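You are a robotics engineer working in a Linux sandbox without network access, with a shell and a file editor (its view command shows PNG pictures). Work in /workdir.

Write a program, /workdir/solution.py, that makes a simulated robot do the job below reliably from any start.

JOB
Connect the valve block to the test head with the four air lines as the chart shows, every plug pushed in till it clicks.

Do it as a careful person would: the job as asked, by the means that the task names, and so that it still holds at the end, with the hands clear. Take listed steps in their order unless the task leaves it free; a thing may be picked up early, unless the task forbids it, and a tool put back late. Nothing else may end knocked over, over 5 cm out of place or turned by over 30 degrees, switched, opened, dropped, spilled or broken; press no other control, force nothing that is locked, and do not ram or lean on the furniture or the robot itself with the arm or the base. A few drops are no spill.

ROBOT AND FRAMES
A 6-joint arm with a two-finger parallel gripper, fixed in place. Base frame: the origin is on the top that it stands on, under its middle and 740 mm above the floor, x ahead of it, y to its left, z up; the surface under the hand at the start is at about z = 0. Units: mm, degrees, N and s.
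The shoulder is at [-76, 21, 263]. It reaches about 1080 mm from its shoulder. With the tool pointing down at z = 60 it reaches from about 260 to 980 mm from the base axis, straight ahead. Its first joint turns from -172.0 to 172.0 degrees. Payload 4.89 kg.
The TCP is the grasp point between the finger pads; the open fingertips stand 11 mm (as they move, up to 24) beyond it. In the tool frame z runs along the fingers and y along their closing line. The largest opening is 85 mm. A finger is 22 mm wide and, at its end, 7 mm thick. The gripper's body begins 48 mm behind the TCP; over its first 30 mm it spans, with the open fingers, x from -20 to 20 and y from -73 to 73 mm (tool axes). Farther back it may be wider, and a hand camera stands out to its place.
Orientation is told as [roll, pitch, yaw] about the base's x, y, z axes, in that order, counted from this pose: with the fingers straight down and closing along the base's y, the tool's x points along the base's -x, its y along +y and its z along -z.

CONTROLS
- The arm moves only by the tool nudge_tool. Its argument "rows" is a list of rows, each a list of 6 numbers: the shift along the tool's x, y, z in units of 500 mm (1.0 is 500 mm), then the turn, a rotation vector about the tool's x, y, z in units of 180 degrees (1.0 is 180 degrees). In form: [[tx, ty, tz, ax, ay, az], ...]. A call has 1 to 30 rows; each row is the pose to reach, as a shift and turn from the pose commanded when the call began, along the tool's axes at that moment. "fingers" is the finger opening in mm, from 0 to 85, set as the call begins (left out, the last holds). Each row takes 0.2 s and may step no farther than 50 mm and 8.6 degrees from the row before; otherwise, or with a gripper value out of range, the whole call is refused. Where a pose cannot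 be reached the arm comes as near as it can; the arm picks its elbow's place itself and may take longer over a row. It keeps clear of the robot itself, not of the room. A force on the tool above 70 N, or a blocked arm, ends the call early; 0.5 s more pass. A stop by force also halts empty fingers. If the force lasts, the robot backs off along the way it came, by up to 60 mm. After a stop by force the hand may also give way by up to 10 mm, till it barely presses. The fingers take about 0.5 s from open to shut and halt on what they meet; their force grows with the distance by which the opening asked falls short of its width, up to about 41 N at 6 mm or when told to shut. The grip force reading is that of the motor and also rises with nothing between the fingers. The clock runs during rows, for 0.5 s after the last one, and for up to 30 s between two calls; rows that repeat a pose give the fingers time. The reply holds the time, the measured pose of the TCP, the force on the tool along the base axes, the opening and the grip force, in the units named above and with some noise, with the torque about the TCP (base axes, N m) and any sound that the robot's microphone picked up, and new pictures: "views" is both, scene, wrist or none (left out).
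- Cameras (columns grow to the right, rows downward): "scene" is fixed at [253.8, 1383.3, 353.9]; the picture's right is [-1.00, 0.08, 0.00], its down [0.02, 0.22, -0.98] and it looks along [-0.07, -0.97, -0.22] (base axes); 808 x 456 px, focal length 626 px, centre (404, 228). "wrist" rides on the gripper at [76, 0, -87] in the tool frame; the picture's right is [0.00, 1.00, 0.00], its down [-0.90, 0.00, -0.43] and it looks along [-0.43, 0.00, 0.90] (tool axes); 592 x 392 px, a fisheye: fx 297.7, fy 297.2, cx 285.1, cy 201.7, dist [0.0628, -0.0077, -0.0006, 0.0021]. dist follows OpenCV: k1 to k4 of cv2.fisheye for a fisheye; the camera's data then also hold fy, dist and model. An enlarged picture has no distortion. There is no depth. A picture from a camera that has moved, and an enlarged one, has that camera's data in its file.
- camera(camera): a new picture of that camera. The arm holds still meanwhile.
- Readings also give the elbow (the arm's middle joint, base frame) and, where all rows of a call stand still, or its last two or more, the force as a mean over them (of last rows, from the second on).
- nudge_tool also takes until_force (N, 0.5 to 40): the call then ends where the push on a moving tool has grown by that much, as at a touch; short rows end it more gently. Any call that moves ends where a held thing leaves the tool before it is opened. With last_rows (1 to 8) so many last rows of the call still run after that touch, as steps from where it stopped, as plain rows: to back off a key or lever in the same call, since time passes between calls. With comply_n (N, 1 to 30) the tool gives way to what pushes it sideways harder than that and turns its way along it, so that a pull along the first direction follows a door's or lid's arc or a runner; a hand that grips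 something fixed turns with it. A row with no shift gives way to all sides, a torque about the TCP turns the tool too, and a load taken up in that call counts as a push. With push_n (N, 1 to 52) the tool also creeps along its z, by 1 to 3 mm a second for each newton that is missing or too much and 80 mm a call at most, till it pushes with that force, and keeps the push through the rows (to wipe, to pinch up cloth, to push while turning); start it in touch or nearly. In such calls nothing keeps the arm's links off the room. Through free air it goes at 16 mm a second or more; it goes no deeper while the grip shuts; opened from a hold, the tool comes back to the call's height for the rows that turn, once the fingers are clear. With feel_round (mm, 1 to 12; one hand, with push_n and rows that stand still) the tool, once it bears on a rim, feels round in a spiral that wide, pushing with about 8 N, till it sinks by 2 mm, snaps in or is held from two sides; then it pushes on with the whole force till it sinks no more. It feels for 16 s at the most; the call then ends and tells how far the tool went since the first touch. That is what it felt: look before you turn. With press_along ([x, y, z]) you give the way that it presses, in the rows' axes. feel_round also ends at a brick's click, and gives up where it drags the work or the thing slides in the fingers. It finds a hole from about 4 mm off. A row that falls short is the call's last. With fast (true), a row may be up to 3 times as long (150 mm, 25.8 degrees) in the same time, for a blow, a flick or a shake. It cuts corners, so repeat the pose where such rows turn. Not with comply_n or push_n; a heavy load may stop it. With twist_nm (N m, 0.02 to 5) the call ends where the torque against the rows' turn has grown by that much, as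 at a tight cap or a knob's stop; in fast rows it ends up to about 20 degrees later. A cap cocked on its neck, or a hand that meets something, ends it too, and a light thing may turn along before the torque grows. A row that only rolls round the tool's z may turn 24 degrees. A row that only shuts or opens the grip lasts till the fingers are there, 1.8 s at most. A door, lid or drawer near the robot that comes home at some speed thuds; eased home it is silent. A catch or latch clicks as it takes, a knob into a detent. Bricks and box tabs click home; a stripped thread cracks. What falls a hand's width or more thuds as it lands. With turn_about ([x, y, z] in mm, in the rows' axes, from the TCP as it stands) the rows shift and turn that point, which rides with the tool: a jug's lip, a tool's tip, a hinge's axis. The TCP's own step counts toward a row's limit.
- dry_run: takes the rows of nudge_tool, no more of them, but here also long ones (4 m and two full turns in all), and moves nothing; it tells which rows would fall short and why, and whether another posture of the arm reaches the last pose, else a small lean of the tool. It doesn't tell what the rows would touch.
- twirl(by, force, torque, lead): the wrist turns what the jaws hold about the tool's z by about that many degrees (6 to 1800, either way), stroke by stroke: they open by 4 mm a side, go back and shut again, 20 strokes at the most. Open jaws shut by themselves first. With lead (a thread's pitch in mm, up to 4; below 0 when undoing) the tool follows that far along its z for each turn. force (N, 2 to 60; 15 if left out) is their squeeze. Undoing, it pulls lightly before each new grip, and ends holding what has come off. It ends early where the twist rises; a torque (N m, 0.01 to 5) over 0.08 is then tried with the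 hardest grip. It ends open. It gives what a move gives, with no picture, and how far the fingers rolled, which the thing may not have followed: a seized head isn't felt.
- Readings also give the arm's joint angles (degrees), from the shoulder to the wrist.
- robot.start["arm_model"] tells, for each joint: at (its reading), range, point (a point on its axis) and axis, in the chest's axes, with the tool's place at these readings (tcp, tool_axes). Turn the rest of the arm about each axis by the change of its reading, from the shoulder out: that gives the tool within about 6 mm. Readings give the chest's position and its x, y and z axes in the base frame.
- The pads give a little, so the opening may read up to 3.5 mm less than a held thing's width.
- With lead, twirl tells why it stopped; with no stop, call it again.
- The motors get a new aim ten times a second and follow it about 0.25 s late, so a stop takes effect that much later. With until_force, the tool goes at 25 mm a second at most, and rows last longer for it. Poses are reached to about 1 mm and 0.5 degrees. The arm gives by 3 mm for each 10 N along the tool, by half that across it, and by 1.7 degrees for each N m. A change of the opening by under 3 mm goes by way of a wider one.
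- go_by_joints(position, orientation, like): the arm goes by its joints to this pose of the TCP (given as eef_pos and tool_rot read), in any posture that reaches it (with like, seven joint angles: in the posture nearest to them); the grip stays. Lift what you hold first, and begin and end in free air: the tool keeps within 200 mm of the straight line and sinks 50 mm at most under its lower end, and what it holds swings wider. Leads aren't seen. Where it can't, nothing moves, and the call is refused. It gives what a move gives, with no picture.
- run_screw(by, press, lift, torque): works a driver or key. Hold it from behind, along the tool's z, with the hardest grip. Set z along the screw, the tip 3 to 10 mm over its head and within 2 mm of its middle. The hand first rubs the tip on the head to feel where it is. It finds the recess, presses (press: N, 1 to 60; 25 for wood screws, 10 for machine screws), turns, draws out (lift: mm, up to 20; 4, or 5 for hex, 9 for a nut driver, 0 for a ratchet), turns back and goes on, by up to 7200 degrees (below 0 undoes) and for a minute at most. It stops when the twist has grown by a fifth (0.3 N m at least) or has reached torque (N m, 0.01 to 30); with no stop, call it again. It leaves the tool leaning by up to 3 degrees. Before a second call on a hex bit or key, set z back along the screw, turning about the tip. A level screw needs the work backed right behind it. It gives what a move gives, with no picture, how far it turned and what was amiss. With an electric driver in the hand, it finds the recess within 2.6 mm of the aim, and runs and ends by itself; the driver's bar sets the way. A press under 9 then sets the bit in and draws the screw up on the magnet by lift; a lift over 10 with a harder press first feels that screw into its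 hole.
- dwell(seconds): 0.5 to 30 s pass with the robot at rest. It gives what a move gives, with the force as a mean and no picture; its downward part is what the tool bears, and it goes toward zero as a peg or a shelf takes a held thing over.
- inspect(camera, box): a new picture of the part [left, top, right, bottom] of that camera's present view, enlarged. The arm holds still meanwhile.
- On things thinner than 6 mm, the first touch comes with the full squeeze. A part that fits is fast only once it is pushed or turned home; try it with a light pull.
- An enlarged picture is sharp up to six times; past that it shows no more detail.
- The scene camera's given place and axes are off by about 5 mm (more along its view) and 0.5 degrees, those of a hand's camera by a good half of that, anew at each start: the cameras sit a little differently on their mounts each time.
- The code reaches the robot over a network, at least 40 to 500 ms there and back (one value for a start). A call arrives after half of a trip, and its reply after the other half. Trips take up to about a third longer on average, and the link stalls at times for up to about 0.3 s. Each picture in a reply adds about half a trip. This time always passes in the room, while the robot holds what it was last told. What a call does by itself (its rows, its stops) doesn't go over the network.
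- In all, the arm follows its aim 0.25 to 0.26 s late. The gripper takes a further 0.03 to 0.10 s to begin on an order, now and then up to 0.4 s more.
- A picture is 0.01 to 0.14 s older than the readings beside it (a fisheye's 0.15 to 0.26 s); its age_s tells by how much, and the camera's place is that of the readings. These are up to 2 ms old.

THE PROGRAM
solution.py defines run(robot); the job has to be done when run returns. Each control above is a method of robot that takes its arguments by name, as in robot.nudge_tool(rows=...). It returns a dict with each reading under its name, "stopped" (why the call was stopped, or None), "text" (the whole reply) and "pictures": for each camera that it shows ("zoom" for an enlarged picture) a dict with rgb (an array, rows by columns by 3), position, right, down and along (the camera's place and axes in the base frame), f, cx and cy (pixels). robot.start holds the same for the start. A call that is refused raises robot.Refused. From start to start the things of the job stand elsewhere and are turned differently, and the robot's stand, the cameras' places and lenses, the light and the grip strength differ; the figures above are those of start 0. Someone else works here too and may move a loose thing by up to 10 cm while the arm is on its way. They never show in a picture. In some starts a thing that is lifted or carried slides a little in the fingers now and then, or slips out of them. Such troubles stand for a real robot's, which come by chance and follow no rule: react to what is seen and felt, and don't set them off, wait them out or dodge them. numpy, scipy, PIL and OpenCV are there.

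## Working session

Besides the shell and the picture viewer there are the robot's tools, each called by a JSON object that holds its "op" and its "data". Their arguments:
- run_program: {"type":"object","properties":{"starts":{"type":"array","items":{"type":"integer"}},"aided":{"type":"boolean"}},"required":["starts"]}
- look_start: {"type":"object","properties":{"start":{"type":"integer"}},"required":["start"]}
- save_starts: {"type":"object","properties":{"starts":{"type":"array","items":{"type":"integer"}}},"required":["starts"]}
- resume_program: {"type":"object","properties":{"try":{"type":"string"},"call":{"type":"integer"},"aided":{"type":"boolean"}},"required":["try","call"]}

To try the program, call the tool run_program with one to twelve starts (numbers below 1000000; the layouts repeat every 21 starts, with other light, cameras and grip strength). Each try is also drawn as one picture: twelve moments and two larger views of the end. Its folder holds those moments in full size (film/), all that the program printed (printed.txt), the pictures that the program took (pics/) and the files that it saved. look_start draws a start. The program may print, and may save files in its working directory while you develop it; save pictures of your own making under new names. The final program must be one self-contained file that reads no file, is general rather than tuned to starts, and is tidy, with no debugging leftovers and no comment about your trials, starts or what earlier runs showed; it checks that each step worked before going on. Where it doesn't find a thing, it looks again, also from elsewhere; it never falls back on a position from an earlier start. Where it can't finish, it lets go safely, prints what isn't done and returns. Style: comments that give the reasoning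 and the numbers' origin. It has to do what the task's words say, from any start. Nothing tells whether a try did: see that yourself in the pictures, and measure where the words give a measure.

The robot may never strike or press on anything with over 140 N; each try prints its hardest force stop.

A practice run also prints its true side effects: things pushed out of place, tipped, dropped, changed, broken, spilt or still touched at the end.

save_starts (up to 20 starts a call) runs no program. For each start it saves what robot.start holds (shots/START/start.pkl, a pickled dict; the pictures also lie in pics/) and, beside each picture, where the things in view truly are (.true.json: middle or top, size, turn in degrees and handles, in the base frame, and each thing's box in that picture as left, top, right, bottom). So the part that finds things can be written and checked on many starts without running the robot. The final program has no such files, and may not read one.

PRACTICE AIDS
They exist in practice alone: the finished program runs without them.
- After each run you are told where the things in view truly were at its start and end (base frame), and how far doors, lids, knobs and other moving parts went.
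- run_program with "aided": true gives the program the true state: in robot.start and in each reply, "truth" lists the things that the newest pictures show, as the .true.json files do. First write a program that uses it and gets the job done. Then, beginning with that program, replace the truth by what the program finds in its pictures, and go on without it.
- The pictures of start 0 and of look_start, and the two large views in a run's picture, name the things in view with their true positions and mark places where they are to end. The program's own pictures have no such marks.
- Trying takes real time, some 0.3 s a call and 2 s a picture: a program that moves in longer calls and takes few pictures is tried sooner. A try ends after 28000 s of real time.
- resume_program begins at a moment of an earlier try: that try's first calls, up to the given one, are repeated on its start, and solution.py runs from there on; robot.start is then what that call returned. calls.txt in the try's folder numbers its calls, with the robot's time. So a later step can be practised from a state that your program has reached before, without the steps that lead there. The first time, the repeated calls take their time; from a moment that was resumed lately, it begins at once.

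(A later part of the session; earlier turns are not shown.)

```bash
cd /workdir; cat src/p4*.py; cat src/p5*.py
```

```text
# ---------------------------------------------------------------- the chart

def bars_in(view):
    """For each colour the ends (left, right as seen upright) of its bar on the chart:
    a straight band with a dark box at either end."""
    image = balanced(view.rgb)
    grey, bars = image.mean(2), {}
    for colour, strength in colourfulness(image).items():
        labels, _ = ndimage.label(strength > 0.17)
        for k, box in enumerate(ndimage.find_objects(labels)):
            pixels = np.argwhere(labels[box] == k + 1)[:, ::-1] + (box[1].start, box[0].start)
            if len(pixels) < 150:
                continue
            middle = pixels.mean(0)
            variance, axes = np.linalg.eigh(np.cov((pixels - middle).T))
            width, length = np.sqrt(12 * variance)
            along = axes[:, 1] * np.sign(axes[:, 1] @ view.axes[:2] @ np.cross(view.axes[2], Z))
            ends = middle + 0.5 * length * np.array([-along, along])
            beyond = middle + 0.52 * length * np.array([-along, along])
            side = np.array([-along[1], along[0]]) * 1.1 * width
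            paper = sample(grey, middle + 0.4 * length * along + np.array([side, -side])).min()
            filled = len(pixels) / (width * length)
            if 8 < length / width < 30 and filled > 0.85 and sample(grey, beyond).max() < 0.65 * paper:
                bars[colour] = ends
    return bars


# The chart's print, measured from pictures: bars 226 mm long and 52 mm apart on a
# board that leans back to 62 degrees, a number left of each bar and a word right of it.
BAR_LENGTH, ROW_PITCH, LOWEST_ROW, CHART_SLOPE = 226.0, 52.0, 36.0, 62.0
CHART_BOX = np.array([[-195, 237, -15, 305, -220, 0]], float)
LABEL_Z = 62.0  # of the labels over the ports


def place_chart(view, bars):
    """The chart's origin and axes (right, up, out) and its colours from the bottom up;
    None if the bars don't make a chart."""
    order = sorted(bars, key=lambda colour: view.rays(bars[colour].mean(0))[2])
    seen = np.array([bars[colour] for colour in order])
    model = np.array([[(side * BAR_LENGTH / 2, LOWEST_ROW + row * ROW_PITCH, 0) for side in (-1, 1)]
                      for row in range(4)])

    def frame(x):
        return np.array([x[0], x[1], 0]), turn(Z, x[2]) @ turn(X, x[3])

    def misfit(x):
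        origin, axes = frame(x)
        return np.append(view.project(origin + model @ axes.T) - seen, x[3] - CHART_SLOPE)

    left, right = view.on_plane(seen[0], 35.0)
    fit = least_squares(misfit, [*(left + right)[:2] / 2, heading_of(right - left), CHART_SLOPE])
    origin, axes = frame(fit.x)
    return (origin, axes, order) if np.abs(fit.fun[:-1]).max() * view.pixel_size(origin) < 6 else None


def likeness(chart_view, middle, axes, half_width, label_views, port):
    """How well the print at `middle` on the chart matches the label over this port."""
    best = -1.0
    place = np.array([PORT_X[port], 0, LABEL_Z])
    for view in label_views:
        if view.inside(view.project(place), 25):
            label = view.patch(place, X, Z, (18.5, 8.5), 0.4)[0].min(2)
            for scale in np.arange(2.2, 3.1, 0.1):  # the chart's print is so much larger
                half = (min(half_width / scale, 16.4), 5.6)
                print_ = chart_view.patch(middle, axes[:, 0], axes[:, 1], np.multiply(half, scale), 0.4 * scale)
                best = max(best, cv2.matchTemplate(label, print_[0].min(2), cv2.TM_CCOEFF_NORMED).max())
    return best


def match_chart(view, chart, label_views):
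    """For each colour its two ports (valve, head), or None if the reading is in doubt.
    The chart is compared with the blocks' own labels, which are in the same type."""
    origin, axes, order = chart
    ports = []
    for x, half_width, block in ((-137.5, 21, range(4)), (159.0, 41, range(4, 8))):
        score = np.array([[likeness(view, origin + axes @ (x, LOWEST_ROW + row * ROW_PITCH, 0), axes,
                                    half_width, label_views, port) for port in block] for row in range(4)])
        rows, picks = linear_sum_assignment(-score)
        # A line may hang over one label; three clear matches settle the fourth.
        if np.sum((score[rows, picks] > 0.8) & (score.argmax(1) == picks)) < 3:
            return None
        ports.append([block[k] for k in picks])
    return dict(zip(order, zip(*ports)))


def read_chart(arm, room, label_views):
    """The chart stands left of the blocks and behind them; it is looked for there
    first, then farther round."""
    for place, target in (((-40, -200, 330), (-220, 160, 130)), ((-80, -240, 380), (-260, 140, 130)),
                          ((0, -240, 380), (-100, 200, 130)), ((100, -240, 400), (150, 250, 130))):
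        heading = heading_of(np.subtract(target, place))
        wide = room.look_from(room.around(np.array(place)), target, (heading, heading - 15, heading + 15))
        bars = {} if wide is None else bars_in(wide)
        if len(bars) < 4:
            continue
        ends = np.concatenate(list(bars.values()))
        view = arm.view(arm.zoom("wrist", arm.picture, ends, 0.55 * np.ptp(ends[:, 0]), 50))
        bars = bars_in(view)
        chart = place_chart(view, bars) if len(bars) == 4 else None
        wiring = None if chart is None else match_chart(view, chart, label_views)
        if wiring is not None:
            room.chart = (chart[0], chart[1], CHART_BOX)
            return wiring
    raise Trouble("the chart can't be read")


# ---------------------------------------------------------------- finding the lines

# A line, measured from pictures: a 7 mm hose with a plug at each end.  Along a plug's
# axis, from the middle of its coloured body: steel ferrule, body, steel stem.
HOSE_RADIUS, FERRULE_RADIUS, BODY_RADIUS, STEM_RADIUS = 3.5, 5.0, 7.0, 3.2
FERRULE_END, BODY_HALF, STEM_END = -21.0, 13.0, 26.0
LINE_LENGTH = 545.0  # between the middles of the two bodies
# Parts of the blocks in the lines' colours (rings, jaws, supply hose; plate, buttons; brass).
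LOOKALIKES = {
    "blue": np.array([[x - 11, x + 11, -1, 1, PORT_Z - 11, PORT_Z + 11] for x in PORT_X]
                     + [[342, 426, 6, 56, 128, 168], [45, 75, 55, 100, 0, 50]], float),
    "red": np.array([[220, 362, 3, 57, 73, 88], [-8, 128, 17, 29, 95, 100]], float),
    "yellow": np.array([[-64, -22, 15, 41, 29, 53], [275, 309, 13, 48, 161, 180], [268, 314, 8, 52, 118, 138]], float),
    "green": np.zeros((0, 6))}
CHART_BARS = np.array([[-125, 125, LOWEST_ROW - 18, LOWEST_ROW + 3 * ROW_PITCH + 18, -1, 1]])


def ray_depth(origin, rays, boxes):
    """How far each ray runs before it meets one of the boxes."""
    depth = np.full(rays.shape[:-1], np.inf, np.float32)
    inverse = (1 / np.where(np.abs(rays) < 1e-6, 1e-6, rays)).astype(np.float32)
    for box in boxes:
        a, b = ((side - origin).astype(np.float32) * inverse for side in (box[::2], box[1::2]))
        near, far = np.minimum(a, b).max(-1), np.maximum(a, b).min(-1)
        depth = np.where((near < far) & (near > 0), np.minimum(depth, near), depth)
    return depth


class Sight:
    """A view of the hand's camera, sorted into the four colours."""

    def __init__(self, view, room, pose, gap):
        self.view = view
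        origin, axes, box = room.chart
        self.cover, self.ridge, self.miss, self.radius = {}, {}, {}, {}
        strength = colourfulness(cv2.GaussianBlur(balanced(view.rgb), (0, 0), 0.6))
        for colour, value in strength.items():
            strong = value[value > 0.2]
            full = np.clip(np.median(strong), 0.3, 0.6) if len(strong) > 30 else 0.4
            self.cover[colour] = np.clip(value / full, 0, 1)
            inside = ndimage.distance_transform_edt(self.cover[colour] > 0.5)
            smooth = cv2.GaussianBlur(inside, (0, 0), 0.8)
            ridge = (inside > 0) & (smooth > ndimage.maximum_filter(smooth, 3) - 0.3)
            rays = view.rays(np.argwhere(ridge)[:, ::-1])
            ridge[ridge] = np.isinf(np.minimum(ray_depth(view.pos, rays, LOOKALIKES[colour]),
                                               ray_depth((view.pos - origin) @ axes, rays @ axes, CHART_BARS)))
            self.ridge[colour] = np.argwhere(ridge)[:, ::-1].astype(float)
            self.radius[colour] = ndimage.maximum_filter(inside, 3)[ridge] - 0.5
            self.miss[colour] = ndimage.distance_transform_edt(~ridge) if ridge.any() else inside + 99
        self.coloured = sum(self.cover.values())
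        # How far the camera sees before the hand or a fixed thing is in the way.
        columns, rows = np.meshgrid(*(np.arange(1, n, 4) for n in view.size))
        rays, arm, (p, R) = view.rays(np.dstack([columns, rows])), room.arm, pose
        parts = [ray_depth(view.pos, rays, BLOCKS),
                 ray_depth(arm.to_base(view.pos), rays @ arm.axes.T, STAND),
                 ray_depth((view.pos - p) @ R, rays @ R, hand_boxes(gap)[:7] + (-3, 3) * 3),
                 ray_depth((view.pos - origin) @ axes, rays @ axes, box)]
        depth = np.minimum(np.min(parts, 0), 5000)
        self.depth = cv2.resize(depth, tuple(view.size), interpolation=cv2.INTER_NEAREST)

    def sees(self, points, pixels):
        return self.view.inside(pixels, 2) & (norm(points - self.view.pos) < sample(self.depth, pixels, 0) + 12)


def cloud(sights, colour, room):
    """Points on the middle of a line, with its radius there.

    Each pixel on the middle of a band of this colour is followed along its ray to the
    height where the other views have such a band too.  Where the views can't tell,
    the line is taken to lie on the table."""
    heights = np.concatenate([np.arange(HOSE_RADIUS, 20, 1.5), np.arange(21, 185, 3.0), np.arange(-90, 0, 3.0)])
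    found = []
    for sight in sights:
        view, pixels = sight.view, sight.ridge[colour]
        rays = view.rays(pixels)
        keep = np.flatnonzero(rays[:, 2] < -0.35)[::max(1, len(pixels) // 900)]
        pixels, rays, radius = pixels[keep], rays[keep], sight.radius[colour][keep]
        length = (heights - view.pos[2]) / rays[:, 2:]
        points = view.pos + rays[:, None] * length[..., None]
        cost = np.tile(0.35 * (heights > 8) + 0.35 * (heights > 15) + 0.7 * (heights < 0) + 0.004 * np.abs(heights),
                       (len(pixels), 1))
        cost[(length < 40) | ((heights < 0) & (points[..., 1] > TABLE_FRONT))] = np.inf
        cost[length > sample(sight.depth, pixels, 0)[:, None] + 25] = np.inf
        agree, deny = np.zeros(cost.shape), np.zeros(cost.shape)
        for other in sights:
            if other is not sight:
                at = other.view.project(points)
                miss = np.maximum(sample(other.miss[colour], at) - 0.4, 0) * other.view.pixel_size(points)
                covered = sample(other.coloured, at, 0) > 0.4
                seen = other.sees(points, at)
                cost += np.where(seen, np.minimum(miss, np.where(covered, 2.5, 6)), 2.5)
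                agree += seen & (miss < 2.5)
                deny += seen & ~covered & (miss > 5)
        best = (np.arange(len(pixels)), cost.argmin(1))
        points = points[best]
        good = np.isfinite(cost[best]) & (deny[best] == 0) & ((agree[best] > 0) | (best[1] == 0))
        good &= (room.distance(points) > -3.0) & (norm(points - (150, -60, 0)) < 750)
        found.append(np.column_stack([points, radius * view.pixel_size(points), agree[best]])[good])
    return np.concatenate(found)


class Passing:
    """How rays pass an axis: how far beside it, and where along it."""

    def __init__(self, origins, rays, middle, axis):
        start = origins - middle
        self.ahead, self.cos = start @ axis, rays @ axis
        self.sin = np.sqrt(np.maximum(1 - self.cos ** 2, 1e-4))
        self.along = (self.ahead - self.cos * (start * rays).sum(-1)) / self.sin ** 2
        self.beside = np.abs((start * (rays @ np.cross(axis, np.eye(3)))).sum(-1)) / self.sin

    def outside(self, rear, front, radius):
        """By how much (mm) each ray misses this round piece on the axis; below 0 for a hit."""
        bulge = np.abs(self.cos) * np.sqrt(np.maximum(radius ** 2 - self.beside ** 2, 0))
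        beyond = (np.abs(self.along - (rear + front) / 2) - (front - rear) / 2) * self.sin - bulge
        return np.maximum(self.beside - radius, beyond)


def drawn_plug(origins, rays, middle, axis, blur):
    """How much of each ray's pixel the coloured parts of a plug and its hose would cover."""
    passing = Passing(origins, rays, middle, axis)
    hose, ferrule, body, stem = (0.5 - 0.5 * np.tanh(passing.outside(*part) / blur) for part in (
        (FERRULE_END - 15, FERRULE_END, HOSE_RADIUS), (FERRULE_END, -BODY_HALF, FERRULE_RADIUS),
        (-BODY_HALF, BODY_HALF, BODY_RADIUS), (BODY_HALF, STEM_END, STEM_RADIUS)))
    body = body * (1 - ferrule * (passing.ahead < -BODY_HALF)) * (1 - stem * (passing.ahead > BODY_HALF))
    return np.maximum(body, hose)


@dataclasses.dataclass
class Plug:
    middle: np.ndarray  # of the body
    axis: np.ndarray  # toward the stem
    misfit: float = 0.0  # the share of its outline's area that the pictures contradict
    views: int = 0

    @property
    def frame(self):
        return turn(Z, heading_of(self.axis)) @ turn(Y, -pitch_of(self.axis))

    def balls(self):
        return np.array([[*(self.middle + at * self.axis), radius] for at, radius in (
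            (-17, FERRULE_RADIUS), (-9, BODY_RADIUS), (-3, BODY_RADIUS), (3, BODY_RADIUS), (9, BODY_RADIUS),
            (17, STEM_RADIUS), (23, STEM_RADIUS))])

    def settled(self):
        """Shading makes a plug look about 1 mm higher and 4 degrees more nose-up than it
        is.  One that is nearly on the table can only lie flat."""
        heading, pitch = heading_of(self.axis), pitch_of(self.axis) - 4
        if abs(self.middle[2] - BODY_RADIUS - 0.5) < 2.2 and -7 < pitch < 12 and self.middle[1] > TABLE_FRONT:
            return dataclasses.replace(self, middle=np.append(self.middle[:2], BODY_RADIUS), axis=direction(heading))
        return dataclasses.replace(self, middle=self.middle - 0.8 * Z, axis=direction(heading, pitch))


def fit_plug(sights, colour, middle, axis):
    """The plug near this guess whose outline best fits all the views; None if unseen."""
    x = np.array([*middle, heading_of(axis), pitch_of(axis)])
    for soft in (1.5, 0.5):
        areas = []
        for sight in sights:
            view, size = sight.view, sight.view.pixel_size(x[:3])
            at = view.project(x[:3])
            ticks = np.arange(-24, 24.1, max(size, 1.2)) / size
            pixels = at + np.stack(np.meshgrid(ticks, ticks), -1).reshape(-1, 2)
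            pixels = pixels[norm(pixels - at) * size < 24]
            cover = sample(sight.cover[colour], pixels)
            free = sight.sees(x[:3], pixels) & (sample(sight.coloured, pixels) - cover < 0.3)
            if free[norm(pixels - at) * size < 13].mean() > 0.5:
                rays = view.rays(pixels[free])
                areas.append((view.pos + 0 * rays, rays, cover[free], np.full(len(rays), np.hypot(1.2 * size, soft))))
        if not areas:
            return None
        (origins, rays, seen, blur), guess = map(np.concatenate, zip(*areas)), x

        def drawn(x):
            return drawn_plug(origins, rays, x[:3], direction(*x[3:]), blur)

        # The weak pull toward the guess settles what a single view leaves open.
        x = least_squares(lambda x: np.append(drawn(x) - seen, (x - guess) * (0.02, 0.02, 0.1, 0.005, 0.03)), x,
                          x_scale=(1, 1, 1, 4, 4), loss="soft_l1", f_scale=0.3, max_nfev=12, ftol=2e-3).x
    model = drawn(x)
    return Plug(x[:3], direction(*x[3:]), np.sum(np.abs(model - seen) > 0.5) / max(model.sum(), 1), len(areas))


def clusters(points, link):
    """The indices of each group of points that hang together by links this long."""
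    if not len(points):
        return []
    pairs = cKDTree(points).query_pairs(link, output_type="ndarray")
    graph = coo_matrix((np.ones(len(pairs)), pairs.T), (len(points),) * 2)
    count, labels = connected_components(graph, directed=False)
    return [np.flatnonzero(labels == k) for k in range(count)]


def thinned(points, step):
    """The points averaged in cells of this size."""
    _, cell = np.unique(np.round(points / step), axis=0, return_inverse=True)
    return np.column_stack([np.bincount(cell.ravel(), c) for c in points.T]) / np.bincount(cell.ravel())[:, None]


class Line:
    """One line as some views show it: points along it and its plugs."""

    def __init__(self, sights, colour, room, near=None):
        self.colour, self.points, self.plugs = colour, np.zeros((0, 3)), []
        found = cloud(sights, colour, room)
        # Chance matches are specks, while a line is long; crossings and ferrules leave gaps.
        for link, least in ((9.0, 2.5), (45.0, 40.0)):
            keep = [k for k in clusters(found[:, :3], link) if len(k) > 3 and norm(np.ptp(found[k, :3], axis=0)) > least]
            if not keep:
                return
            found = found[np.concatenate(keep)]
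        self.points = thinned(found[:, :3], 3.0)
        thick = found[found[:, 3] > 5.0, :3]
        for k in sorted(clusters(thick, 12.0), key=len, reverse=True)[:5]:
            middle = np.median(thick[k], 0)
            d = norm(self.points - middle)
            hose = self.points[(d > 18) & (d < 42)]
            if len(k) < 3 or (near is not None and norm(middle - near) > 130):
                continue
            if not len(hose) or any(norm(middle - plug.middle) < 22 for plug in self.plugs):
                continue
            # Its own hose may also pass by the plug: try each piece as the one that enters it.
            fits = [fit_plug(sights, colour, middle, unit(middle - hose[j].mean(0))) for j in clusters(hose, 12.0)[:3]]
            fits = [plug for plug in fits if plug is not None and plug.misfit < 0.25 and plug.views > 1]
            fits = [plug for plug in fits if all(norm(plug.middle - other.middle) > 12 for other in self.plugs)]
            self.plugs += sorted(fits, key=lambda plug: plug.misfit)[:1]
        self.plugs = [plug.settled() for plug in sorted(self.plugs, key=lambda plug: plug.misfit)[:2]]

    def balls(self, but=None):
        """The line as balls (x, y, z, radius); `but` leaves out a plug and the hose just behind it."""
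        points = self.points
        for plug in self.plugs:
            local = (points - plug.middle) @ plug.frame
            aside = norm(local[:, 1:] * (1, 0.35)) > 8 - 0.2 * np.minimum(local[:, 0] - FERRULE_END, 0)
            points = points[aside | (local[:, 0] < (-45 if plug is but else FERRULE_END)) | (local[:, 0] > STEM_END)]
        hose = np.column_stack([points, np.full(len(points), HOSE_RADIUS)])
        return np.concatenate([hose] + [plug.balls() for plug in self.plugs if plug is not but])

    def course(self, start, end=None):
        """Points every 10 mm along the line, from `start` at one of its ends to the other.
        Where that end isn't known, the hose is taken to run straight on out of sight."""
        points = np.vstack([start, self.points] + ([] if end is None else [end]))
        d = norm(points[:, None] - points)
        # Gaps are bridged, but at a price that makes the way keep to the hose.
        cost, previous = dijkstra(np.maximum(d, d * d / 14), indices=0, return_predecessors=True)
        length = np.zeros(len(points))
        for k in np.argsort(cost)[1:]:
            length[k] = length[previous[k]] + d[k, previous[k]]
        way = [len(points) - 1 if end is not None else np.where(length < LINE_LENGTH + 30, length, 0).argmax()]
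        while way[-1]:
            way.append(previous[way[-1]])
        points, at = points[way[::-1]], length[way[::-1]]
        if end is None and at[-1] < LINE_LENGTH:
            onward = unit(points[-1] - points[np.searchsorted(at, at[-1] - 50)]) * (1, 1, 0)
            points, at = np.vstack([points, points[-1] + (LINE_LENGTH - at[-1]) * onward]), np.append(at, LINE_LENGTH)
        return np.column_stack([np.interp(np.linspace(0, at[-1], 56), at, c) for c in points.T])

    def lies_on(self, other):
        """The places where this line passes over the other one: there it is the higher."""
        if not len(self.points) or not len(other.points):
            return []
        gap = cKDTree(other.points[:, :2]).query(self.points[:, :2])[0]
        places = []
        for k in clusters(self.points[gap < 7], 15.0):
            mine = self.points[gap < 7][k]
            near = [line.points[norm(line.points[:, None, :2] - mine[:, :2]).min(1) < 14] for line in (self, other)]
            if near[0][:, 2].mean() > near[1][:, 2].mean() + 1.0:
                places.append(mine.mean(0))
        return places

    def piece(self, place):
        """The middle and direction of the hose near this place, as a Plug; None if it isn't plain."""
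        for reach in (16, 14):
            points = self.points[norm(self.points - place) < reach]
            if len(points) < 5:
                return None
            place = points.mean(0)
        _, spread, axes = np.linalg.svd(points - place)
        if spread[1] > 0.45 * spread[0]:
            return None
        if place[2] < HOSE_RADIUS + 2.5 and abs(axes[0, 2]) < 0.25 and place[1] > TABLE_FRONT:
            return Plug(np.append(place[:2], HOSE_RADIUS), direction(heading_of(axes[0])))
        return Plug(place, axes[0])


def slip_seen(view, colour, plug):
    """How far a held plug that points at the ports is from where it is thought to be, by
    its body's front edge; None if no such edge is near.  The picture shows the shift
    across its line of sight only: returns its size and direction."""
    front = plug.middle + BODY_HALF * plug.axis
    across = unit(np.cross(X, front - view.pos))
    # Look 4.5 mm to both sides of the stem, where the outline is 5.4 mm off the axis.
    edge = front + 5.4 * Z * np.sign(across[2])
    step = 0.25
    shifts = np.arange(-12, 12, step)
    points = edge + shifts[:, None, None] * across + np.outer((-4.5, -4, 4, 4.5), X)
    strength = sample(colourfulness(balanced(view.rgb))[colour], view.project(points)).mean(1)
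    level = ndimage.minimum_filter1d(strength, 8).max()
    inside = np.flatnonzero(ndimage.minimum_filter1d(strength, 8) > 0.7 * level)[:1]
    beyond = [k for k in np.flatnonzero(strength < 0.4 * level) if level > 0.15 and k > inside[0]]
    return (shifts[beyond[0]] - step / 2, across) if beyond else None
```

```bash
cd /workdir; cat src/p6*.py; cat src/p7*.py
```

```text
# ---------------------------------------------------------------- where to grip

TIP, HALF_PAD = 24.0, 11.0  # the shut fingers' reach beyond the TCP, and half their width
STANDOFF = 7.0  # of the stem's tip from the port, where the plug is lined up
CARRY_HEIGHT = 75.0  # of a carried plug: over the lines that are plugged in


def hold(reverse, lean, depth=6.0, front=BODY_HALF - 3.0):
    """The hand's pose in the frame of a plug.

    The fingers lean toward the stem, which keeps the hand off the blocks.  Their
    lowest corner is `depth` under the axis (1 mm over the table) and their foremost
    one `front` ahead of the middle (3 mm off the block, once the plug is home).  With
    `reverse` the camera is over the stem rather than the hose; that takes a half turn
    off the last joint."""
    sin, cos = np.sin(np.radians(lean)), np.cos(np.radians(lean))
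    p = np.array([front - TIP * sin - HALF_PAD * cos, 0, TIP * cos + HALF_PAD * abs(sin) - depth])
    return p, hand(180, -lean) if reverse else hand(0, lean)


def holding(plug, grip):
    return plug.middle + plug.frame @ grip[0], plug.frame @ grip[1]


def backed_off(pose, by):
    return pose[0] - by * pose[1][:, 2], pose[1]


def raised(pose, by):
    return pose[0] + by * Z, pose[1]


def finger_room(pose, balls, width):
    """The best (room, opening, sideways shift) for putting the fingers round a thing of
    this width among these balls.  What lies between the fingers would be gripped too."""
    p, R = pose
    local = (balls[:, :3] - p) @ R
    near = norm(local) < 260
    choices = []
    for play, shift in ((6, 0), (4, 0), (4, 2), (4, -2), (2.5, 0), (2.5, 1), (2.5, -1)):
        opening = width + 2 * play
        boxes = hand_boxes(opening)
        boxes[0, 2], boxes[2, 2] = -opening / 2, -opening / 2
        room = np.min(box_distance(local[near] - shift * Y, boxes) - balls[near, 3], initial=12.0)
        choices.append((min(room, 2.0) + 0.25 * (play - abs(shift)), room, opening, shift))
    return max(choices)[1:]


def dragged(course, shifts, spins):
    """Where the plug at the start of `course` ends up if the hose is held at its end,
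    moved by each of these shifts and turned by each of these angles: its middles and
    axes, and for how many mm the hose is pushed rather than pulled.

    The first 60 mm or so from the fingers keep their shape; beyond that, friction
    outweighs the hose's stiffness and each piece trails after the one before."""
    count = max(int(round((len(course) - 1) / 3)), 1)
    nodes = course[np.linspace(len(course) - 1, 0, count + 1).round().astype(int)]
    links = norm(np.diff(nodes, axis=0))
    nodes = np.tile(nodes[:, 0] + 1j * nodes[:, 1], (len(shifts), 1))
    start, stiff, pushed = nodes.copy(), min(count, 2), np.zeros(len(shifts))
    for t in np.linspace(0, 1, 21)[1:]:
        turned = (start[:, :stiff + 1] - start[:, :1]) * np.exp(1j * np.radians(spins * t))[:, None]
        nodes[:, :stiff + 1] = (start[:, 0] + t * (shifts[:, 0] + 1j * shifts[:, 1]))[:, None] + turned
        for k in range(stiff + 1, count + 1):
            link = nodes[:, k] - nodes[:, k - 1]
            if k == stiff + 1 and t > 0.06:
                pushed += np.maximum(links[k - 1] - np.abs(link), 0)
            nodes[:, k] = nodes[:, k - 1] + link / np.maximum(np.abs(link), 1e-6) * links[k - 1]
    end, last = nodes[:, -1], nodes[:, -1] - nodes[:, -2]
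    return (np.column_stack([end.real, end.imag, np.full(len(end), BODY_RADIUS)]),
            unit(np.column_stack([last.real, last.imag, np.zeros(len(end))])), pushed)


@dataclasses.dataclass
class Tow:
    """A way to bring a plug into the open."""
    thing: Plug  # what is gripped: a piece of hose, or the plug itself
    width: float
    shift: np.ndarray
    spin: float


@dataclasses.dataclass
class Pick:
    """A way to pick something up and take it somewhere."""
    grip: tuple  # the hand's pose in the frame of what it holds
    pose: tuple  # of the hand, as it grips
    opening: float
    room: float  # between the fingers and other lines
    path: list = None  # of the hand from there on


class Planner:
    def __init__(self, room, ports):
        self.room, self.arm, self.ports = room, room.arm, ports
        self.grips = [self.grips_for(port) for port in range(8)]

    def before(self, port, gap, lift=0.0):
        """A plug in line with the port, its tip this far from it."""
        return Plug(self.ports[port] - (STEM_END + gap) * Y + lift * Z, Y)

    def grips_for(self, port):
        """The most upright grips of either kind with which hand and wrist stay clear of
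        the blocks, even if a plug that slides in the fingers lets them go 4 mm too far."""
        grips = []
        for reverse in (False, True):
            for lean in (18, 22, 26, 30, 34, 38):
                grip = hold(reverse, lean)
                p, R = holding(self.before(port, BODY_HALF - STEM_END), grip)
                body = hand_points(26)[hand_points(26)[:, 2] < -15]
                if (self.room.clearance(p, R, 26) > 1 and self.room.distance(p + 4 * Y + body @ R.T).min() > 5
                        and self.room.clearance(*holding(self.before(port, 30, 35), grip), 14) > 5):
                    grips.append(grip)
                    break
        return grips

    def reach(self, thing, grip, balls, width=2 * BODY_RADIUS):
        """The pick of a plug or a piece of hose with this grip; None if the hand can't get there."""
        pose = holding(thing, grip)
        room, opening, shift = finger_room(pose, balls, width)
        pose = (pose[0] + shift * pose[1][:, 1], pose[1])
        lowest = (pose[0] + hand_points(14) @ pose[1].T)[:, 2].min()
        if lowest < 0.5 and thing.middle[1] > TABLE_FRONT - 15:
            if lowest < -1.5:
                return None
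            pose = raised(pose, 0.5 - lowest)
        if any(self.room.clearance(*at, opening) < 1 for at in (pose, backed_off(pose, 35), raised(pose, 25))):
            return None
        return Pick(grip, pose, opening, room)

    def carry(self, pick, colour, end, spin, lift):
        """The path that lifts what was picked and takes it to the hand's pose `end`."""
        p, R = pick.grip
        load = (np.array([[STEM_END, 0, 0], [0, 0, -BODY_RADIUS]]) - p) @ R
        for height in (lift, 25):
            up = raised(pick.pose, height)
            for path in self.room.ways(up, end, 14, spin, (colour, load)):
                return [up] + path
        return None

    def to_port(self, plug, port, colour, balls, tied, least=-0.5, with_path=True):
        """The ways to pick this plug up and line it up with its port.  With the line's
        other end `tied`, the plug has to turn the way that leaves a plain U."""
        heading = heading_of(plug.axis)
        spin = wrap(90 - heading) if not tied else 90 - (heading % 360 if port < 4 else heading)
        for grip in self.grips[port]:
            pick = self.reach(plug, grip, balls)
            if pick is None or pick.room < least:
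                continue
            over = holding(self.before(port, 30, CARRY_HEIGHT - PORT_Z), grip)
            if not self.arm.joints_allow([pick.pose] + self.arm.route(raised(pick.pose, 25), over, 0, 0, spin)):
                continue
            if with_path:
                pick.path = self.carry(pick, colour, over, spin, max(CARRY_HEIGHT - plug.middle[2], 35))
                if pick.path is None:
                    continue
                pick.path += [holding(self.before(port, 14, 12), grip), holding(self.before(port, STANDOFF), grip)]
            yield pick

    def to_drop(self, tow, colour, balls, least=0.0, with_path=True):
        """The ways to pick up what is towed and put it down again, just over other lines."""
        thing, is_plug = tow.thing, tow.width > 2 * HOSE_RADIUS
        goal = Plug((thing.middle + tow.shift) * (1, 1, 0) + 19 * Z, direction(heading_of(thing.axis) + tow.spin))
        depth = 6.0 if is_plug or thing.middle[2] > 18 else 3.0
        upright = -pitch_of(thing.axis)
        for lean, reverse in itertools.product((upright / 2, upright, 22, -22), (False, True)):
            grip = hold(reverse, lean, depth, HALF_PAD + 8 * np.sin(np.radians(lean)))
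            pick = self.reach(thing, grip, balls, tow.width)
            if pick is None or pick.room < least:
                continue
            down = holding(goal, grip)
            if self.room.clearance(*down, 26) < 8 or finger_room(down, self.room.balls(but=colour), 14)[0] < 0:
                continue
            over = raised(down, 22)
            if not self.arm.joints_allow([pick.pose] + self.arm.route(raised(pick.pose, 25), over, 0, 0, tow.spin)):
                continue
            if with_path:
                pick.path = self.carry(pick, colour, over, tow.spin, 35)
                if pick.path is None:
                    continue
                pick.path.append(down)
            yield pick

    def openness(self, places, colour):
        """How far plugs at these places are from the nearest thing that hinders a grip:
        other lines, the hand's half width from the blocks, the table's edge, the ends
        of the arm's reach.  More than 40 mm is of no further use."""
        others = self.room.balls(but=colour)
        radius = norm((places - self.arm.from_base(self.arm.kinematics.shoulder))[:, :2])
        d = [self.room.distance(places + 90 * Z) - 55, self.room.distance(places + 150 * Z) - 55,
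             self.room.distance(places) - 25, places[:, 1] - TABLE_FRONT, places[:, 0] - TABLE_LEFT - 20,
             -places[:, 1] + 0.3 * np.abs(places[:, 0] - 175) - 40, radius - 290, 900 - radius]
        if len(others):
            d.append(cKDTree(others[:, :2]).query(places[:, :2])[0])
        return np.minimum(np.min(d, 0), 40)

    def tows(self, line, plug, port, tied_to, chance):
        """Tows that promise to leave the plug where it can be picked, the best first.
        `tied_to` is the port that holds the line's other end, if any."""
        course, others = line.course(plug.middle), self.room.balls(but=line.colour)
        moves = np.array(list(itertools.product((0, 40, 70, 110, 160, 220), range(0, 360, 20), (0, -35, 35, -70, 70))))
        shifts, spins = np.array([length * direction(h) for length, h, _ in moves]), moves[:, 2]
        options = []
        for k in (0, 5, 6, 8, 10, 12, 15, 18, 21, 25, 29, 33, 38, 43, 48):
            thing = plug if k == 0 else line.piece(course[k]) if k < len(course) else None
            if thing is None or abs(pitch_of(thing.axis)) > 50:
                continue
            middles, axes, pushed = dragged(course[:k + 1] if k else plug.middle - np.outer((0, 0.1), plug.axis), shifts, spins)
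            goals = thing.middle * (1, 1, 0) + shifts
            score = (self.openness(middles, line.colour) + np.minimum(self.openness(goals + 7 * Z, line.colour), 15) / 2
                     - 0.5 * pushed - 0.4 * k - 0.05 * moves[:, 0] - 0.12 * np.abs(spins) + chance(len(moves)))
            score[goals[:, 1] < TABLE_FRONT + 20] = -np.inf
            if tied_to is not None:  # the plug and the bend take up some of the length
                score[norm(goals - self.ports[tied_to] + 50 * Y) > LINE_LENGTH - 10 * k - 75] = -np.inf
            own = line.balls(but=plug) if k == 0 else line.balls()
            if k:
                own = own[norm(own[:, :3] - course[max(k - 4, 0):k + 5, None]).min(0) > 9]
            balls = np.concatenate([others, own])
            if any(self.reach(thing, hold(r, lean, 3.0, HALF_PAD), balls, 7.0 if k else 14.0)
                   for r in (False, True) for lean in (0, 22, -22)):
                options += [(score[j], Tow(thing, 7.0 if k else 14.0, shifts[j], spins[j]), balls, Plug(middles[j], axes[j]))
                            for j in np.argsort(-score)[:25] if np.isfinite(score[j])]
        options.sort(key=lambda option: -option[0])
        for sure in (True, False):  # a tow that only gets the plug part of the way comes second
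            for _, tow, balls, after in options:
                if not sure or any(self.to_port(after, port, line.colour, others, tied_to is not None, 1.0, False)):
                    for pick in itertools.islice(self.to_drop(tow, line.colour, balls, 0.5), 1):
                        yield tow, pick, balls, after


# ---------------------------------------------------------------- the job

PORT_NAMES = [f"valve port {k}" for k in range(1, 5)] + [f"head port {k}" for k in range(1, 5)]
# Camera places and aims that show the bench in front of the blocks and behind them.
SURVEY = (((-40, -250, 380), (-40, -100, 0)), ((150, 20, 400), (150, -10, 0)), ((340, -250, 380), (340, -100, 0)))


class Job:
    def __init__(self, robot):
        self.arm = Arm(robot)
        self.room = Room(self.arm)
        self.wiring = {}  # colour: (valve port, head port)
        self.seated = set()  # ports whose plug has clicked and held
        self.lines = {}
        self.random = np.random.default_rng(0)

    def prepare(self):
        bench = find_bench(self.arm)
        if bench is None:
            raise Trouble("the ports aren't in the fixed camera's view")
        height, labels = measure_bench(self.arm, self.room, bench)
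        self.ports = np.array([[x, 0, height] for x in PORT_X])
        self.wiring = read_chart(self.arm, self.room, labels)
        self.planner = Planner(self.room, self.ports)

    # ---- looking

    def sight(self, places, target, headings):
        view = self.room.look_from(places, target, headings)
        return [] if view is None else [Sight(view, self.room, self.arm.pose, 85)]

    def sights_of(self, target, headings):
        """Two views from near by, far enough apart to tell heights."""
        sights = []
        side = direction(headings[0] + 90) * np.sign((self.arm.p - target) @ direction(headings[0] + 90) + 1e-6)
        for sign in (1, -1):
            places = [target + height * (Z + sign * across * side + back * direction(headings[0]))
                      for height in (190, 260, 340) for across, back in ((0.3, -0.15), (0.05, -0.15), (0.55, -0.15), (0.3, -0.6), (-0.2, -0.6))]
            places = [p for p in places if all(norm(unit(p - target) - unit(s.view.pos - target)) > 0.33 for s in sights)]
            sights += self.sight(places, target, headings)
        return sights

    def at_port(self, plug):
        """The port that this plug sits in, or None."""
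        off = plug.middle + STEM_END * plug.axis - self.ports
        inside = np.flatnonzero((norm(off[:, ::2]) < 7) & (off[:, 1] > 0) & (plug.axis[1] > 0.9))
        return inside[0] if len(inside) else None

    def loose_plugs(self, line):
        return [plug for plug in line.plugs if self.at_port(plug) not in self.seated]

    def open_ports(self, colour):
        return [port for port in self.wiring[colour] if port not in self.seated]

    def survey(self):
        """Find all lines.  Where a plug is missing, look at the place where its hose ends."""
        sights = []
        for place, target in SURVEY[::1 if self.arm.p[0] < 150 else -1]:
            sights += self.sight(self.room.around(np.array(place, float)), target, (90, 270))
        self.lines = {colour: Line(sights, colour, self.room) for colour in COLOURS}
        self.note_lines()
        for colour, line in self.lines.items():
            known = [plug.middle for plug in self.loose_plugs(line)]
            known += [self.ports[port] for port in self.wiring[colour] if port in self.seated]
            if len(known) == 1 and len(line.points):
                course = line.course(known[0])
                end = course[-1] + min(LINE_LENGTH - 10 * len(course), 80) * unit(course[-1] - course[-6:][0])
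                more = self.sights_of(np.append(end[:2], max(end[2], 0)), (90, 270, 180, 0))
                self.lines[colour] = Line(sights + more, colour, self.room)
        self.note_lines()

    def note_lines(self):
        self.room.lines = {colour: line.balls() for colour, line in self.lines.items()}

    def balls_round(self, line, plug):
        return np.concatenate([self.room.balls(but=line.colour), line.balls(but=plug)])

    def look_closely(self, colour, plug, heading):
        """The plug measured from near by and what lies round it; None if it is gone."""
        sights = self.sights_of(plug.middle, (heading, heading + 40, heading - 40))
        close = {c: Line(sights, c, self.room, near=plug.middle) for c in COLOURS} if len(sights) == 2 else {}
        found = [p for p in close[colour].plugs if norm(p.middle - plug.middle) < 15] if close else []
        if not found:
            return None
        # What the survey showed still counts, less its error of about 2 mm.
        balls = [self.balls_round(self.lines[colour], plug) - (0, 0, 0, 2)]
        balls += [line.balls(but=found[0]) for line in close.values()]
        return found[0], np.concatenate(balls)

    # ---- choosing

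    def tasks(self):
        """(colour, plug, port) for each plug that could go in next, the most pressing first.

        The head end goes in first: a hose pushes its free end along, and left of the
        blocks there is room for that.  A line that is begun is finished before the next."""
        tasks = []
        for colour, line in self.lines.items():
            ports, plugs = self.open_ports(colour), self.loose_plugs(line)
            if ports and len(plugs) >= len(ports):
                plug = max(plugs, key=lambda plug: plug.middle[0] + 60 * plug.axis[0])
                # Plugs in front of the ports get covered by other lines, so they go early.
                covered = sum(box_distance(p.middle, np.array([[0, 350, -120, 0, 0, 50]])) for p in plugs)
                tasks.append((len(ports), covered, (colour, plug, ports[-1])))
        return [task for *_, task in sorted(tasks, key=lambda t: t[:2])]

    def picks(self, colour, plug, port, balls, **options):
        return self.planner.to_port(plug, port, colour, balls, len(self.open_ports(colour)) == 1, **options)

    # ---- handling

    def grip(self, pick, width):
        """Go to the pick and shut the fingers; False if they don't hold a thing this wide."""
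        arm = self.arm
        hover = backed_off(pick.pose, 35)
        way = self.room.way_to(hover, pick.opening)
        if way is None or not arm.robot_allows(way + [pick.pose] + pick.path):
            return None
        if not arm.follow(way, fingers=pick.opening):
            return False
        arm.go_exactly(*backed_off(pick.pose, 17))
        if arm.go(*pick.pose, step=5.0, until_force=5):
            arm.go_exactly(*pick.pose)
            arm.go(fingers=0, hold=2)
            if width - 3.5 < arm.gap < width + 1.5:
                return True
        self.let_go(pick.opening)
        return False

    def let_go(self, opening=26):
        arm = self.arm
        arm.go(fingers=max(opening, arm.gap), hold=2)
        arm.go(*backed_off(arm.pose, 45))

    def connect(self, colour, plug, port, pick):
        """Pick the plug up and push it in; None if it turns out that it can't be gripped."""
        arm = self.arm
        seen = self.look_closely(colour, plug, hand_angles(pick.pose[1])[0])
        if seen is None:
            return False
        plug, balls = seen
        for pick in self.picks(colour, plug, port, balls):
            held = self.grip(pick, 2 * BODY_RADIUS)
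            if held is not None:
                break
        else:
            return None
        if not held:
            return False
        in_hand = Plug((plug.middle - arm.p) @ arm.R * (1, 0, 1), unit(plug.axis @ arm.R * (1, 0, 1)))
        if arm.follow(pick.path, step=30.0) and self.push_in(colour, port, in_hand):
            self.seated.add(port)
            print(f"{colour} plug clicked into {PORT_NAMES[port]}")
        self.let_go()
        return port in self.seated

    def tow(self, colour, plug, port, failures):
        """Bring a plug into the open; None if no way is found.  The more often this has
        failed, the more freely the way is chosen."""
        arm, line = self.arm, self.lines[colour]
        tied_to = next((p for p in self.wiring[colour] if p in self.seated), None)
        tried = []
        for tow, pick, balls, _ in self.planner.tows(line, plug, port, tied_to,
                                                     lambda n: 5.0 * failures * self.random.random(n)):
            if any(tow.thing is thing for thing in tried):
                continue
            tried.append(tow.thing)
            heading = hand_angles(pick.pose[1])[0]
            if tow.thing is plug:
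                seen = self.look_closely(colour, plug, heading)
            else:
                seen = self.look_at_hose(colour, tow.thing, heading, balls)
            for pick in self.planner.to_drop(dataclasses.replace(tow, thing=seen[0]), colour, seen[1]) if seen else ():
                held = self.grip(pick, tow.width)
                if held:
                    arm.follow(pick.path, step=25.0)
                    self.let_go(pick.opening)
                    print(f"{colour} line moved to free its plug")
                if held is not None:
                    return held
            if len(tried) >= 3:
                break
        return None

    def look_at_hose(self, colour, piece, heading, balls):
        sights = self.sights_of(piece.middle, (heading, heading + 40, heading - 40))
        if len(sights) < 2:
            return None
        close = {c: Line(sights, c, self.room, near=piece.middle) for c in COLOURS}
        found = close.pop(colour).piece(piece.middle)
        if found is None:
            return None
        found.axis *= np.sign(found.axis @ piece.axis)
        return found, np.concatenate([balls - (0, 0, 0, 2)] + [line.balls() for line in close.values()])

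    def work(self):
        failures = dict.fromkeys(range(8), 0)
        for _ in range(36):
            self.survey()
            if len(self.seated) == 8:
                return
            # A plug that keeps failing waits, since work on the others may free it.
            for colour, plug, port in sorted(self.tasks(), key=lambda task: failures[task[2]] // 3):
                balls = self.balls_round(self.lines[colour], plug)
                pick = next(self.picks(colour, plug, port, balls, least=-1.5), None)
                done = None if pick is None else self.connect(colour, plug, port, pick)
                if done is None:
                    done = self.tow(colour, plug, port, failures[port])
                failures[port] += 1
                if done is not None:
                    break
            else:
                raise Trouble("no plug can be gripped")
```

```bash
cd /workdir; ls dev runs; cat dev/common.py dev/m2.py dev/n2.py dev/x_t1.py dev/x_v1.py
```

```text
dev:
a.png
b.png
base0.py
charts.pkl
common.py
dry_rows.pkl
inhand.pkl
lib0.py
lines.pkl
m1.py
m2.py
m3.py
m4.py
m5.py
m6.py
m7.py
m8.py
m9.py
n1.py
n2.py
n3.py
n4.py
n5.py
n6.py
n7.py
scenes0.png
scenes1.png
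scenes2.png
scenes3.png
sh.py
sol.py
x_collect.py
x_t1.py
x_v1.py

runs:
003_start3
004_start3
005_start3
006_start3
007_start0
007_start1
007_start10
007_start2
007_start3
007_start4
007_start5
007_start6
007_start7
007_start8
007_start9
008_start0
008_start3
009_start0
009_start1
009_start14
009_start3
010_start3
011_start0
011_start1
011_start17
011_start7
012_start10
012_start11
012_start2
012_start3
012_start4
012_start5
012_start6
012_start8
012_start9
013_start12
013_start13
013_start14
013_start15
013_start16
013_start18
013_start19
013_start20
014_start10
014_start12
014_start2
014_start20
015_start12
016_start12
017_start12
018_start12
019_start12
020_start12
import sys, pickle, glob, json, importlib.util
import numpy as np, cv2
from PIL import Image
from lib0 import sheet
src=''.join(open(f).read() for f in sorted(glob.glob('/workdir/src/p[0-9]*.py')))
open('/workdir/dev/sol.py','w').write(src)
from sol import *
def mk(d):
    v=object.__new__(View); v.__dict__.update(d); return v
def pic(png):
    c=json.load(open(png[:-4]+'.json')); c['rgb']=np.array(Image.open(png).convert('RGB')); return c
def survey(s):
    d=pickle.load(open(sorted(glob.glob(f'/workdir/runs/01[123]_start{s}/survey.pkl'))[-1],'rb'))
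    d['views']=[mk(v) for v in d['views']]; d['labels']=[(mk(a),mk(b)) for a,b in d['labels']]
    d['chart']=mk(d['chart']); d['chartzoom']=mk(d['chartzoom'])
    class R: start=dict(d['start'],pictures={'wrist':{'position':None}})
    arm=object.__new__(Arm); arm.kinematics=Kinematics(d['start']); arm.origin=d['origin']; arm.axes=d['axes']; arm.camera_place=np.array([76,0,-87.]); d['arm']=arm
    T={}
    for t in d['truth']:
        if 'plug' in t['name']: T[(t['name'].split()[0],tuple(t['centre']))]=arm.from_base(t['centre'])
    d['plugs']=[(k[0],p) for k,p in T.items()]
    return d
from common import *
import time
C=pickle.load(open('dev/charts.pkl','rb'))
def setup(s):
    d=survey(s); arm=d['arm']; room=Room(arm); room.chart=(C[s][0],C[s][1],CHART_BOX)
    S=[]
    for v in d['views']:
        R=v.axes.T@np.array([[0,1,0],[-.903,0,-.43],[-.43,0,.903]]); p=v.pos-R@(np.array([76,0,-87.])+d['err'][:3]@np.array([[0,1,0],[-.903,0,-.43],[-.43,0,.903]]))
        S.append(Sight(v,room,(p,R),85))
    return d,room,S
RGB=dict(red=(230,0,0),yellow=(200,170,0),green=(0,150,0),blue=(0,60,255))
def canvas():
    im=np.full((420,740,3),255,np.uint8)
    for b in BLOCKS:
        cv2.rectangle(im,top((b[0],b[2],0)),top((b[1],b[3],0)),(190,190,190))
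    return im
def top(p): return (int((p[0]+420)*.68),int((170-p[1])*.68))
def side(p): return (int((p[0]+420)*.68),int(410-p[2]*.68))
if __name__=='__main__':
  ims=[]
  for s in map(int,sys.argv[1:]):
    t=time.time(); d,room,S=setup(s); t1=time.time(); im=canvas()
    for c in COLOURS:
        P=cloud(S,c,room)
        for p in P:
            cv2.circle(im,top(p),1 if p[3]>5 else 0,RGB[c] if p[4]>0 else (255,0,255),-1); cv2.circle(im,side(p),0,RGB[c],-1)
    for c,p in d['plugs']: cv2.circle(im,top(p),10,(0,0,0))
    cv2.putText(im,str(s),(5,20),0,.7,(0,0,0)); ims.append(im); print(round(t1-t,1),round(time.time()-t1,1))
  sheet(ims,'dev/a.png',2)
from m2 import *
def top(p): return (int((p[0]+440)*.44),int((130-p[1])*.44))
ims=[]; store={}
for s in range(21):
    d,room,S=setup(s); im=np.full((200,500,3),255,np.uint8); arm=room.arm
    for b in BLOCKS[[0,1]]: cv2.rectangle(im,top((b[0],b[2],0)),top((b[1],b[3],0)),(150,150,150))
    cv2.line(im,top((-430,-258)),top((700,-258)),(0,0,0)); cv2.line(im,top((-430,-258)),top((-430,130)),(0,0,0))
    q=np.array([arm.from_base(c) for c in ((-140,-210,0),(145,-210,0),(145,110,0),(-140,110,0))]); cv2.polylines(im,[np.array([top(a) for a in q])],True,(90,90,90))
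    j=arm.from_base(arm.kinematics.shoulder); cv2.circle(im,top(j),3,(0,0,0),-1); cv2.circle(im,top(j),int(260*.44),(220,220,220))
    o,ax,box=room.chart; box=box[0]
    q=np.array([o+ax@np.array([a,b,0]) for a,b in ((box[0],box[2]),(box[1],box[2]),(box[1],box[3]),(box[0],box[3]))]); cv2.polylines(im,[np.array([top(a) for a in q])],True,(200,150,200))
    lines={c:Line(S,c,room) for c in COLOURS}; store[s]=lines
    for c,l in lines.items():
        for p in l.points: cv2.circle(im,top(p),1,RGB[c],-1)
        for p in l.plugs: cv2.line(im,top(p.middle-13*p.axis),top(p.middle+13*p.axis),RGB[c],5); cv2.line(im,top(p.middle),top(p.middle+26*p.axis),(0,0,0),1)
    cv2.putText(im,str(s),(5,20),0,.7,(0,0,0)); im[-1]=0; im[:,-1]=0; ims.append(im)
pickle.dump(store,open('dev/lines.pkl','wb'))
sheet(ims,'dev/a.png',3)


def resumed(robot, origin, heading, err):
    arm = object.__new__(Arm)
    arm.robot, arm.heard = robot, []
    arm.origin, arm.axes, arm.camera_error = np.array(origin, float), turn(Z, heading), np.array(err, float)
    arm.take(robot.start)
    return arm


def run(robot):
    arm = resumed(robot, [574.2, 235, 0], -179.93, [0.73, -0.49, -4.36, -0.2, -0.14, -0.24])
    p0, R0 = arm.pose
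    def say(w):
        print(w, "t", arm.reply["t"], (arm.p - p0 - 7 * Y).round(1), turn_between(R0, arm.R).round(1), "F", arm.force.round(1), arm.gap, arm.heard, arm.stopped)
    arm.kinematics = Kinematics({'arm_model': {'at': [51.08, -4.45, 0.0, 106.18, 101.75, 90.0, 51.08], 'range': [[-170.0, 170.0], [-95.0, 112.0], [0.0, 0.0], [2.0, 164.0], [-66.0, 273.0], [-170.0, 170.0], [-175.0, 175.0]], 'point': [[60.0, 0.0, 0.0], [-47.4, 86.7, 0.0], [-47.4, 86.7, 0.0], [33.8, -21.2, 423.8], [275.0, 277.3, 344.0], [176.2, 357.1, 344.0], [239.0, 435.0, 244.0]], 'axis': [[0.0, 0.0, 1.0], [-0.778, 0.6283, 0.0], [0.0, 0.0, 0.0], [-0.778, 0.6283, 0.0], [0.778, -0.6283, 0.0], [-0.6283, -0.778, -0.0002], [0.0001, 0.0002, -1.0]], 'slides': [False, False, False, False, False, False, False], 'tcp': [239.0, 435.0, 102.0], 'tool_axes': [[-1.0, 0.0, -0.0001], [0.0, 1.0, 0.0002], [0.0001, 0.0002, -1.0]]}, 'chest position': [-0.0, 0.0, 263.0]})
    plug = Plug(arm.from_base([99.5, 310.5, 7]) - 2.5 * direction(1.9), direction(1.9))
    for depth in (1.0, -0.3, -1.5, -2.5):
        arm.go(fingers=24, hold=2)
        arm.go(arm.p + 12 * Z)
        arm.go(hold=2, views="wrist")
        T = min([t for t in arm.reply["truth"] if t["name"] == "green air plug"], key=lambda t: norm(arm.from_base(t["centre"]) - arm.p))
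        plug = Plug(arm.from_base(T["centre"]) - 2.5 * direction(1.9), direction(1.9))
        pose = holding(plug, hold(True, 0, depth, 11))
        arm.go(*raised(pose, 8)); arm.go(*pose); arm.go_exactly(*pose)
        p1 = arm.p
        arm.go(fingers=0, hold=2)
        print(depth, "tip z", (arm.p[2] - 24).round(1), "gap", arm.gap, arm.force.round(1))
        ok = arm.follow([raised(pose, 35), (pose[0] + (-30, -40, 35), turn(Z, 40) @ pose[1])], step=25, views="wrist")
        T = min([t for t in arm.reply["truth"] if t["name"] == "green air plug"], key=lambda t: norm(arm.from_base(t["centre"]) - arm.p))
        print("   ", ok, arm.stopped, arm.gap, ((arm.from_base(T["centre"]) - arm.p) @ arm.R).round(1), T["tilt"])
        if not ok: break
        arm.follow([raised(pose, 35), raised(pose, 2)], step=25)


import pickle, time
LOG = []


def _push_in(self, colour, port, in_hand):
    arm = self.arm
    target = self.ports[port]
    tip_t = in_hand.middle + STEM_END * in_hand.axis
    R = arm.R
    rec = dict(colour=colour, port=port, target=target, in_hand=(in_hand.middle, in_hand.axis), err=arm.camera_error, tries=[])
    LOG.append(rec)
    print("  at port", port, "angles", hand_angles(R).round(), "gap", arm.gap, "F", arm.force.round(1))
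    if arm.gap < 10:
        return False
    for dx, dz in ((0, 0), (0, 2), (0, -2), (0, 4), (0, -4), (2, 0), (-2, 0)):
        arm.go_exactly(target - STANDOFF * Y + dx * X + dz * Z - R @ tip_t, R)
        mid = arm.p + arm.R @ in_hand.middle
        v = arm.close_up([mid - 30 * Y, target + 10 * Z, mid + 12 * X, mid - 12 * X], 6)
        t = dict(view=v.__dict__, pose=arm.pose, d=(dx, dz))
        rec["tries"].append(t)
        arm.go(arm.p + (STANDOFF - 2) * Y, hold=1)
        arm.go(arm.p + 7 * Y, step=0.6, until_force=3, hold=2)
        depth = (arm.p + arm.R @ tip_t - target)
        print("   try", dx, dz, "tip", depth.round(1), "F", arm.force.round(1), bool(arm.stopped))
        t.update(depth=depth, force=arm.force, pose2=arm.pose)
        if depth[1] > 2.5:
            arm.heard.clear()
            arm.go(arm.p + (16.5 - depth[1]) * Y, step=1.5, until_force=18, hold=2)
            depth = (arm.p + arm.R @ tip_t - target)
            print("   push", depth.round(1), "F", arm.force.round(1), arm.heard, bool(arm.stopped))
            t.update(depth2=depth, heard=list(arm.heard), pose3=arm.pose)
            if arm.heard:
                arm.go(arm.p - 6 * Y, step=1.0, until_force=12, hold=2)
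                print("   pull", (arm.p + arm.R @ tip_t - target).round(1), "F", arm.force.round(1), bool(arm.stopped))
                v = arm.close_up([mid - 10 * Y, target + 10 * Z, mid + 12 * X, mid - 12 * X], 6)
                t.update(view4=v.__dict__, pose4=arm.pose)
                return True
    return False


Job.push_in = _push_in
_survey = Job.survey


def survey(self):
    _survey(self)
    print("survey", round(self.arm.reply["t"]), " ".join(f"{c[0]}:" + ",".join(f"({p.middle[0]:.0f} {p.middle[1]:.0f} {p.middle[2]:.0f} h{heading_of(p.axis):.0f})" for p in self.loose_plugs(l)) for c, l in self.lines.items()))


Job.survey = survey


def run(robot):
    job = Job(robot)
    try:
        job.prepare()
        print("bench", job.arm.origin.round(1), heading_of(job.arm.axes[:, 0]).round(2), job.ports[0, 2].round(2), job.arm.camera_error.round(2))
        print([[tuple(hand_angles(R)[:2].round().astype(int).tolist()) for p, R in g] for g in job.planner.grips])
        job.work()
    except Trouble as e:
        print("TROUBLE", e)
    finally:
        pickle.dump(LOG, open("log.pkl", "wb"))
        print("seated", len(job.seated))
```

```bash
cd /workdir; time python dev/n2.py
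```

```text
real	0m43.833s
user	0m42.912s
sys	0m0.439s
```

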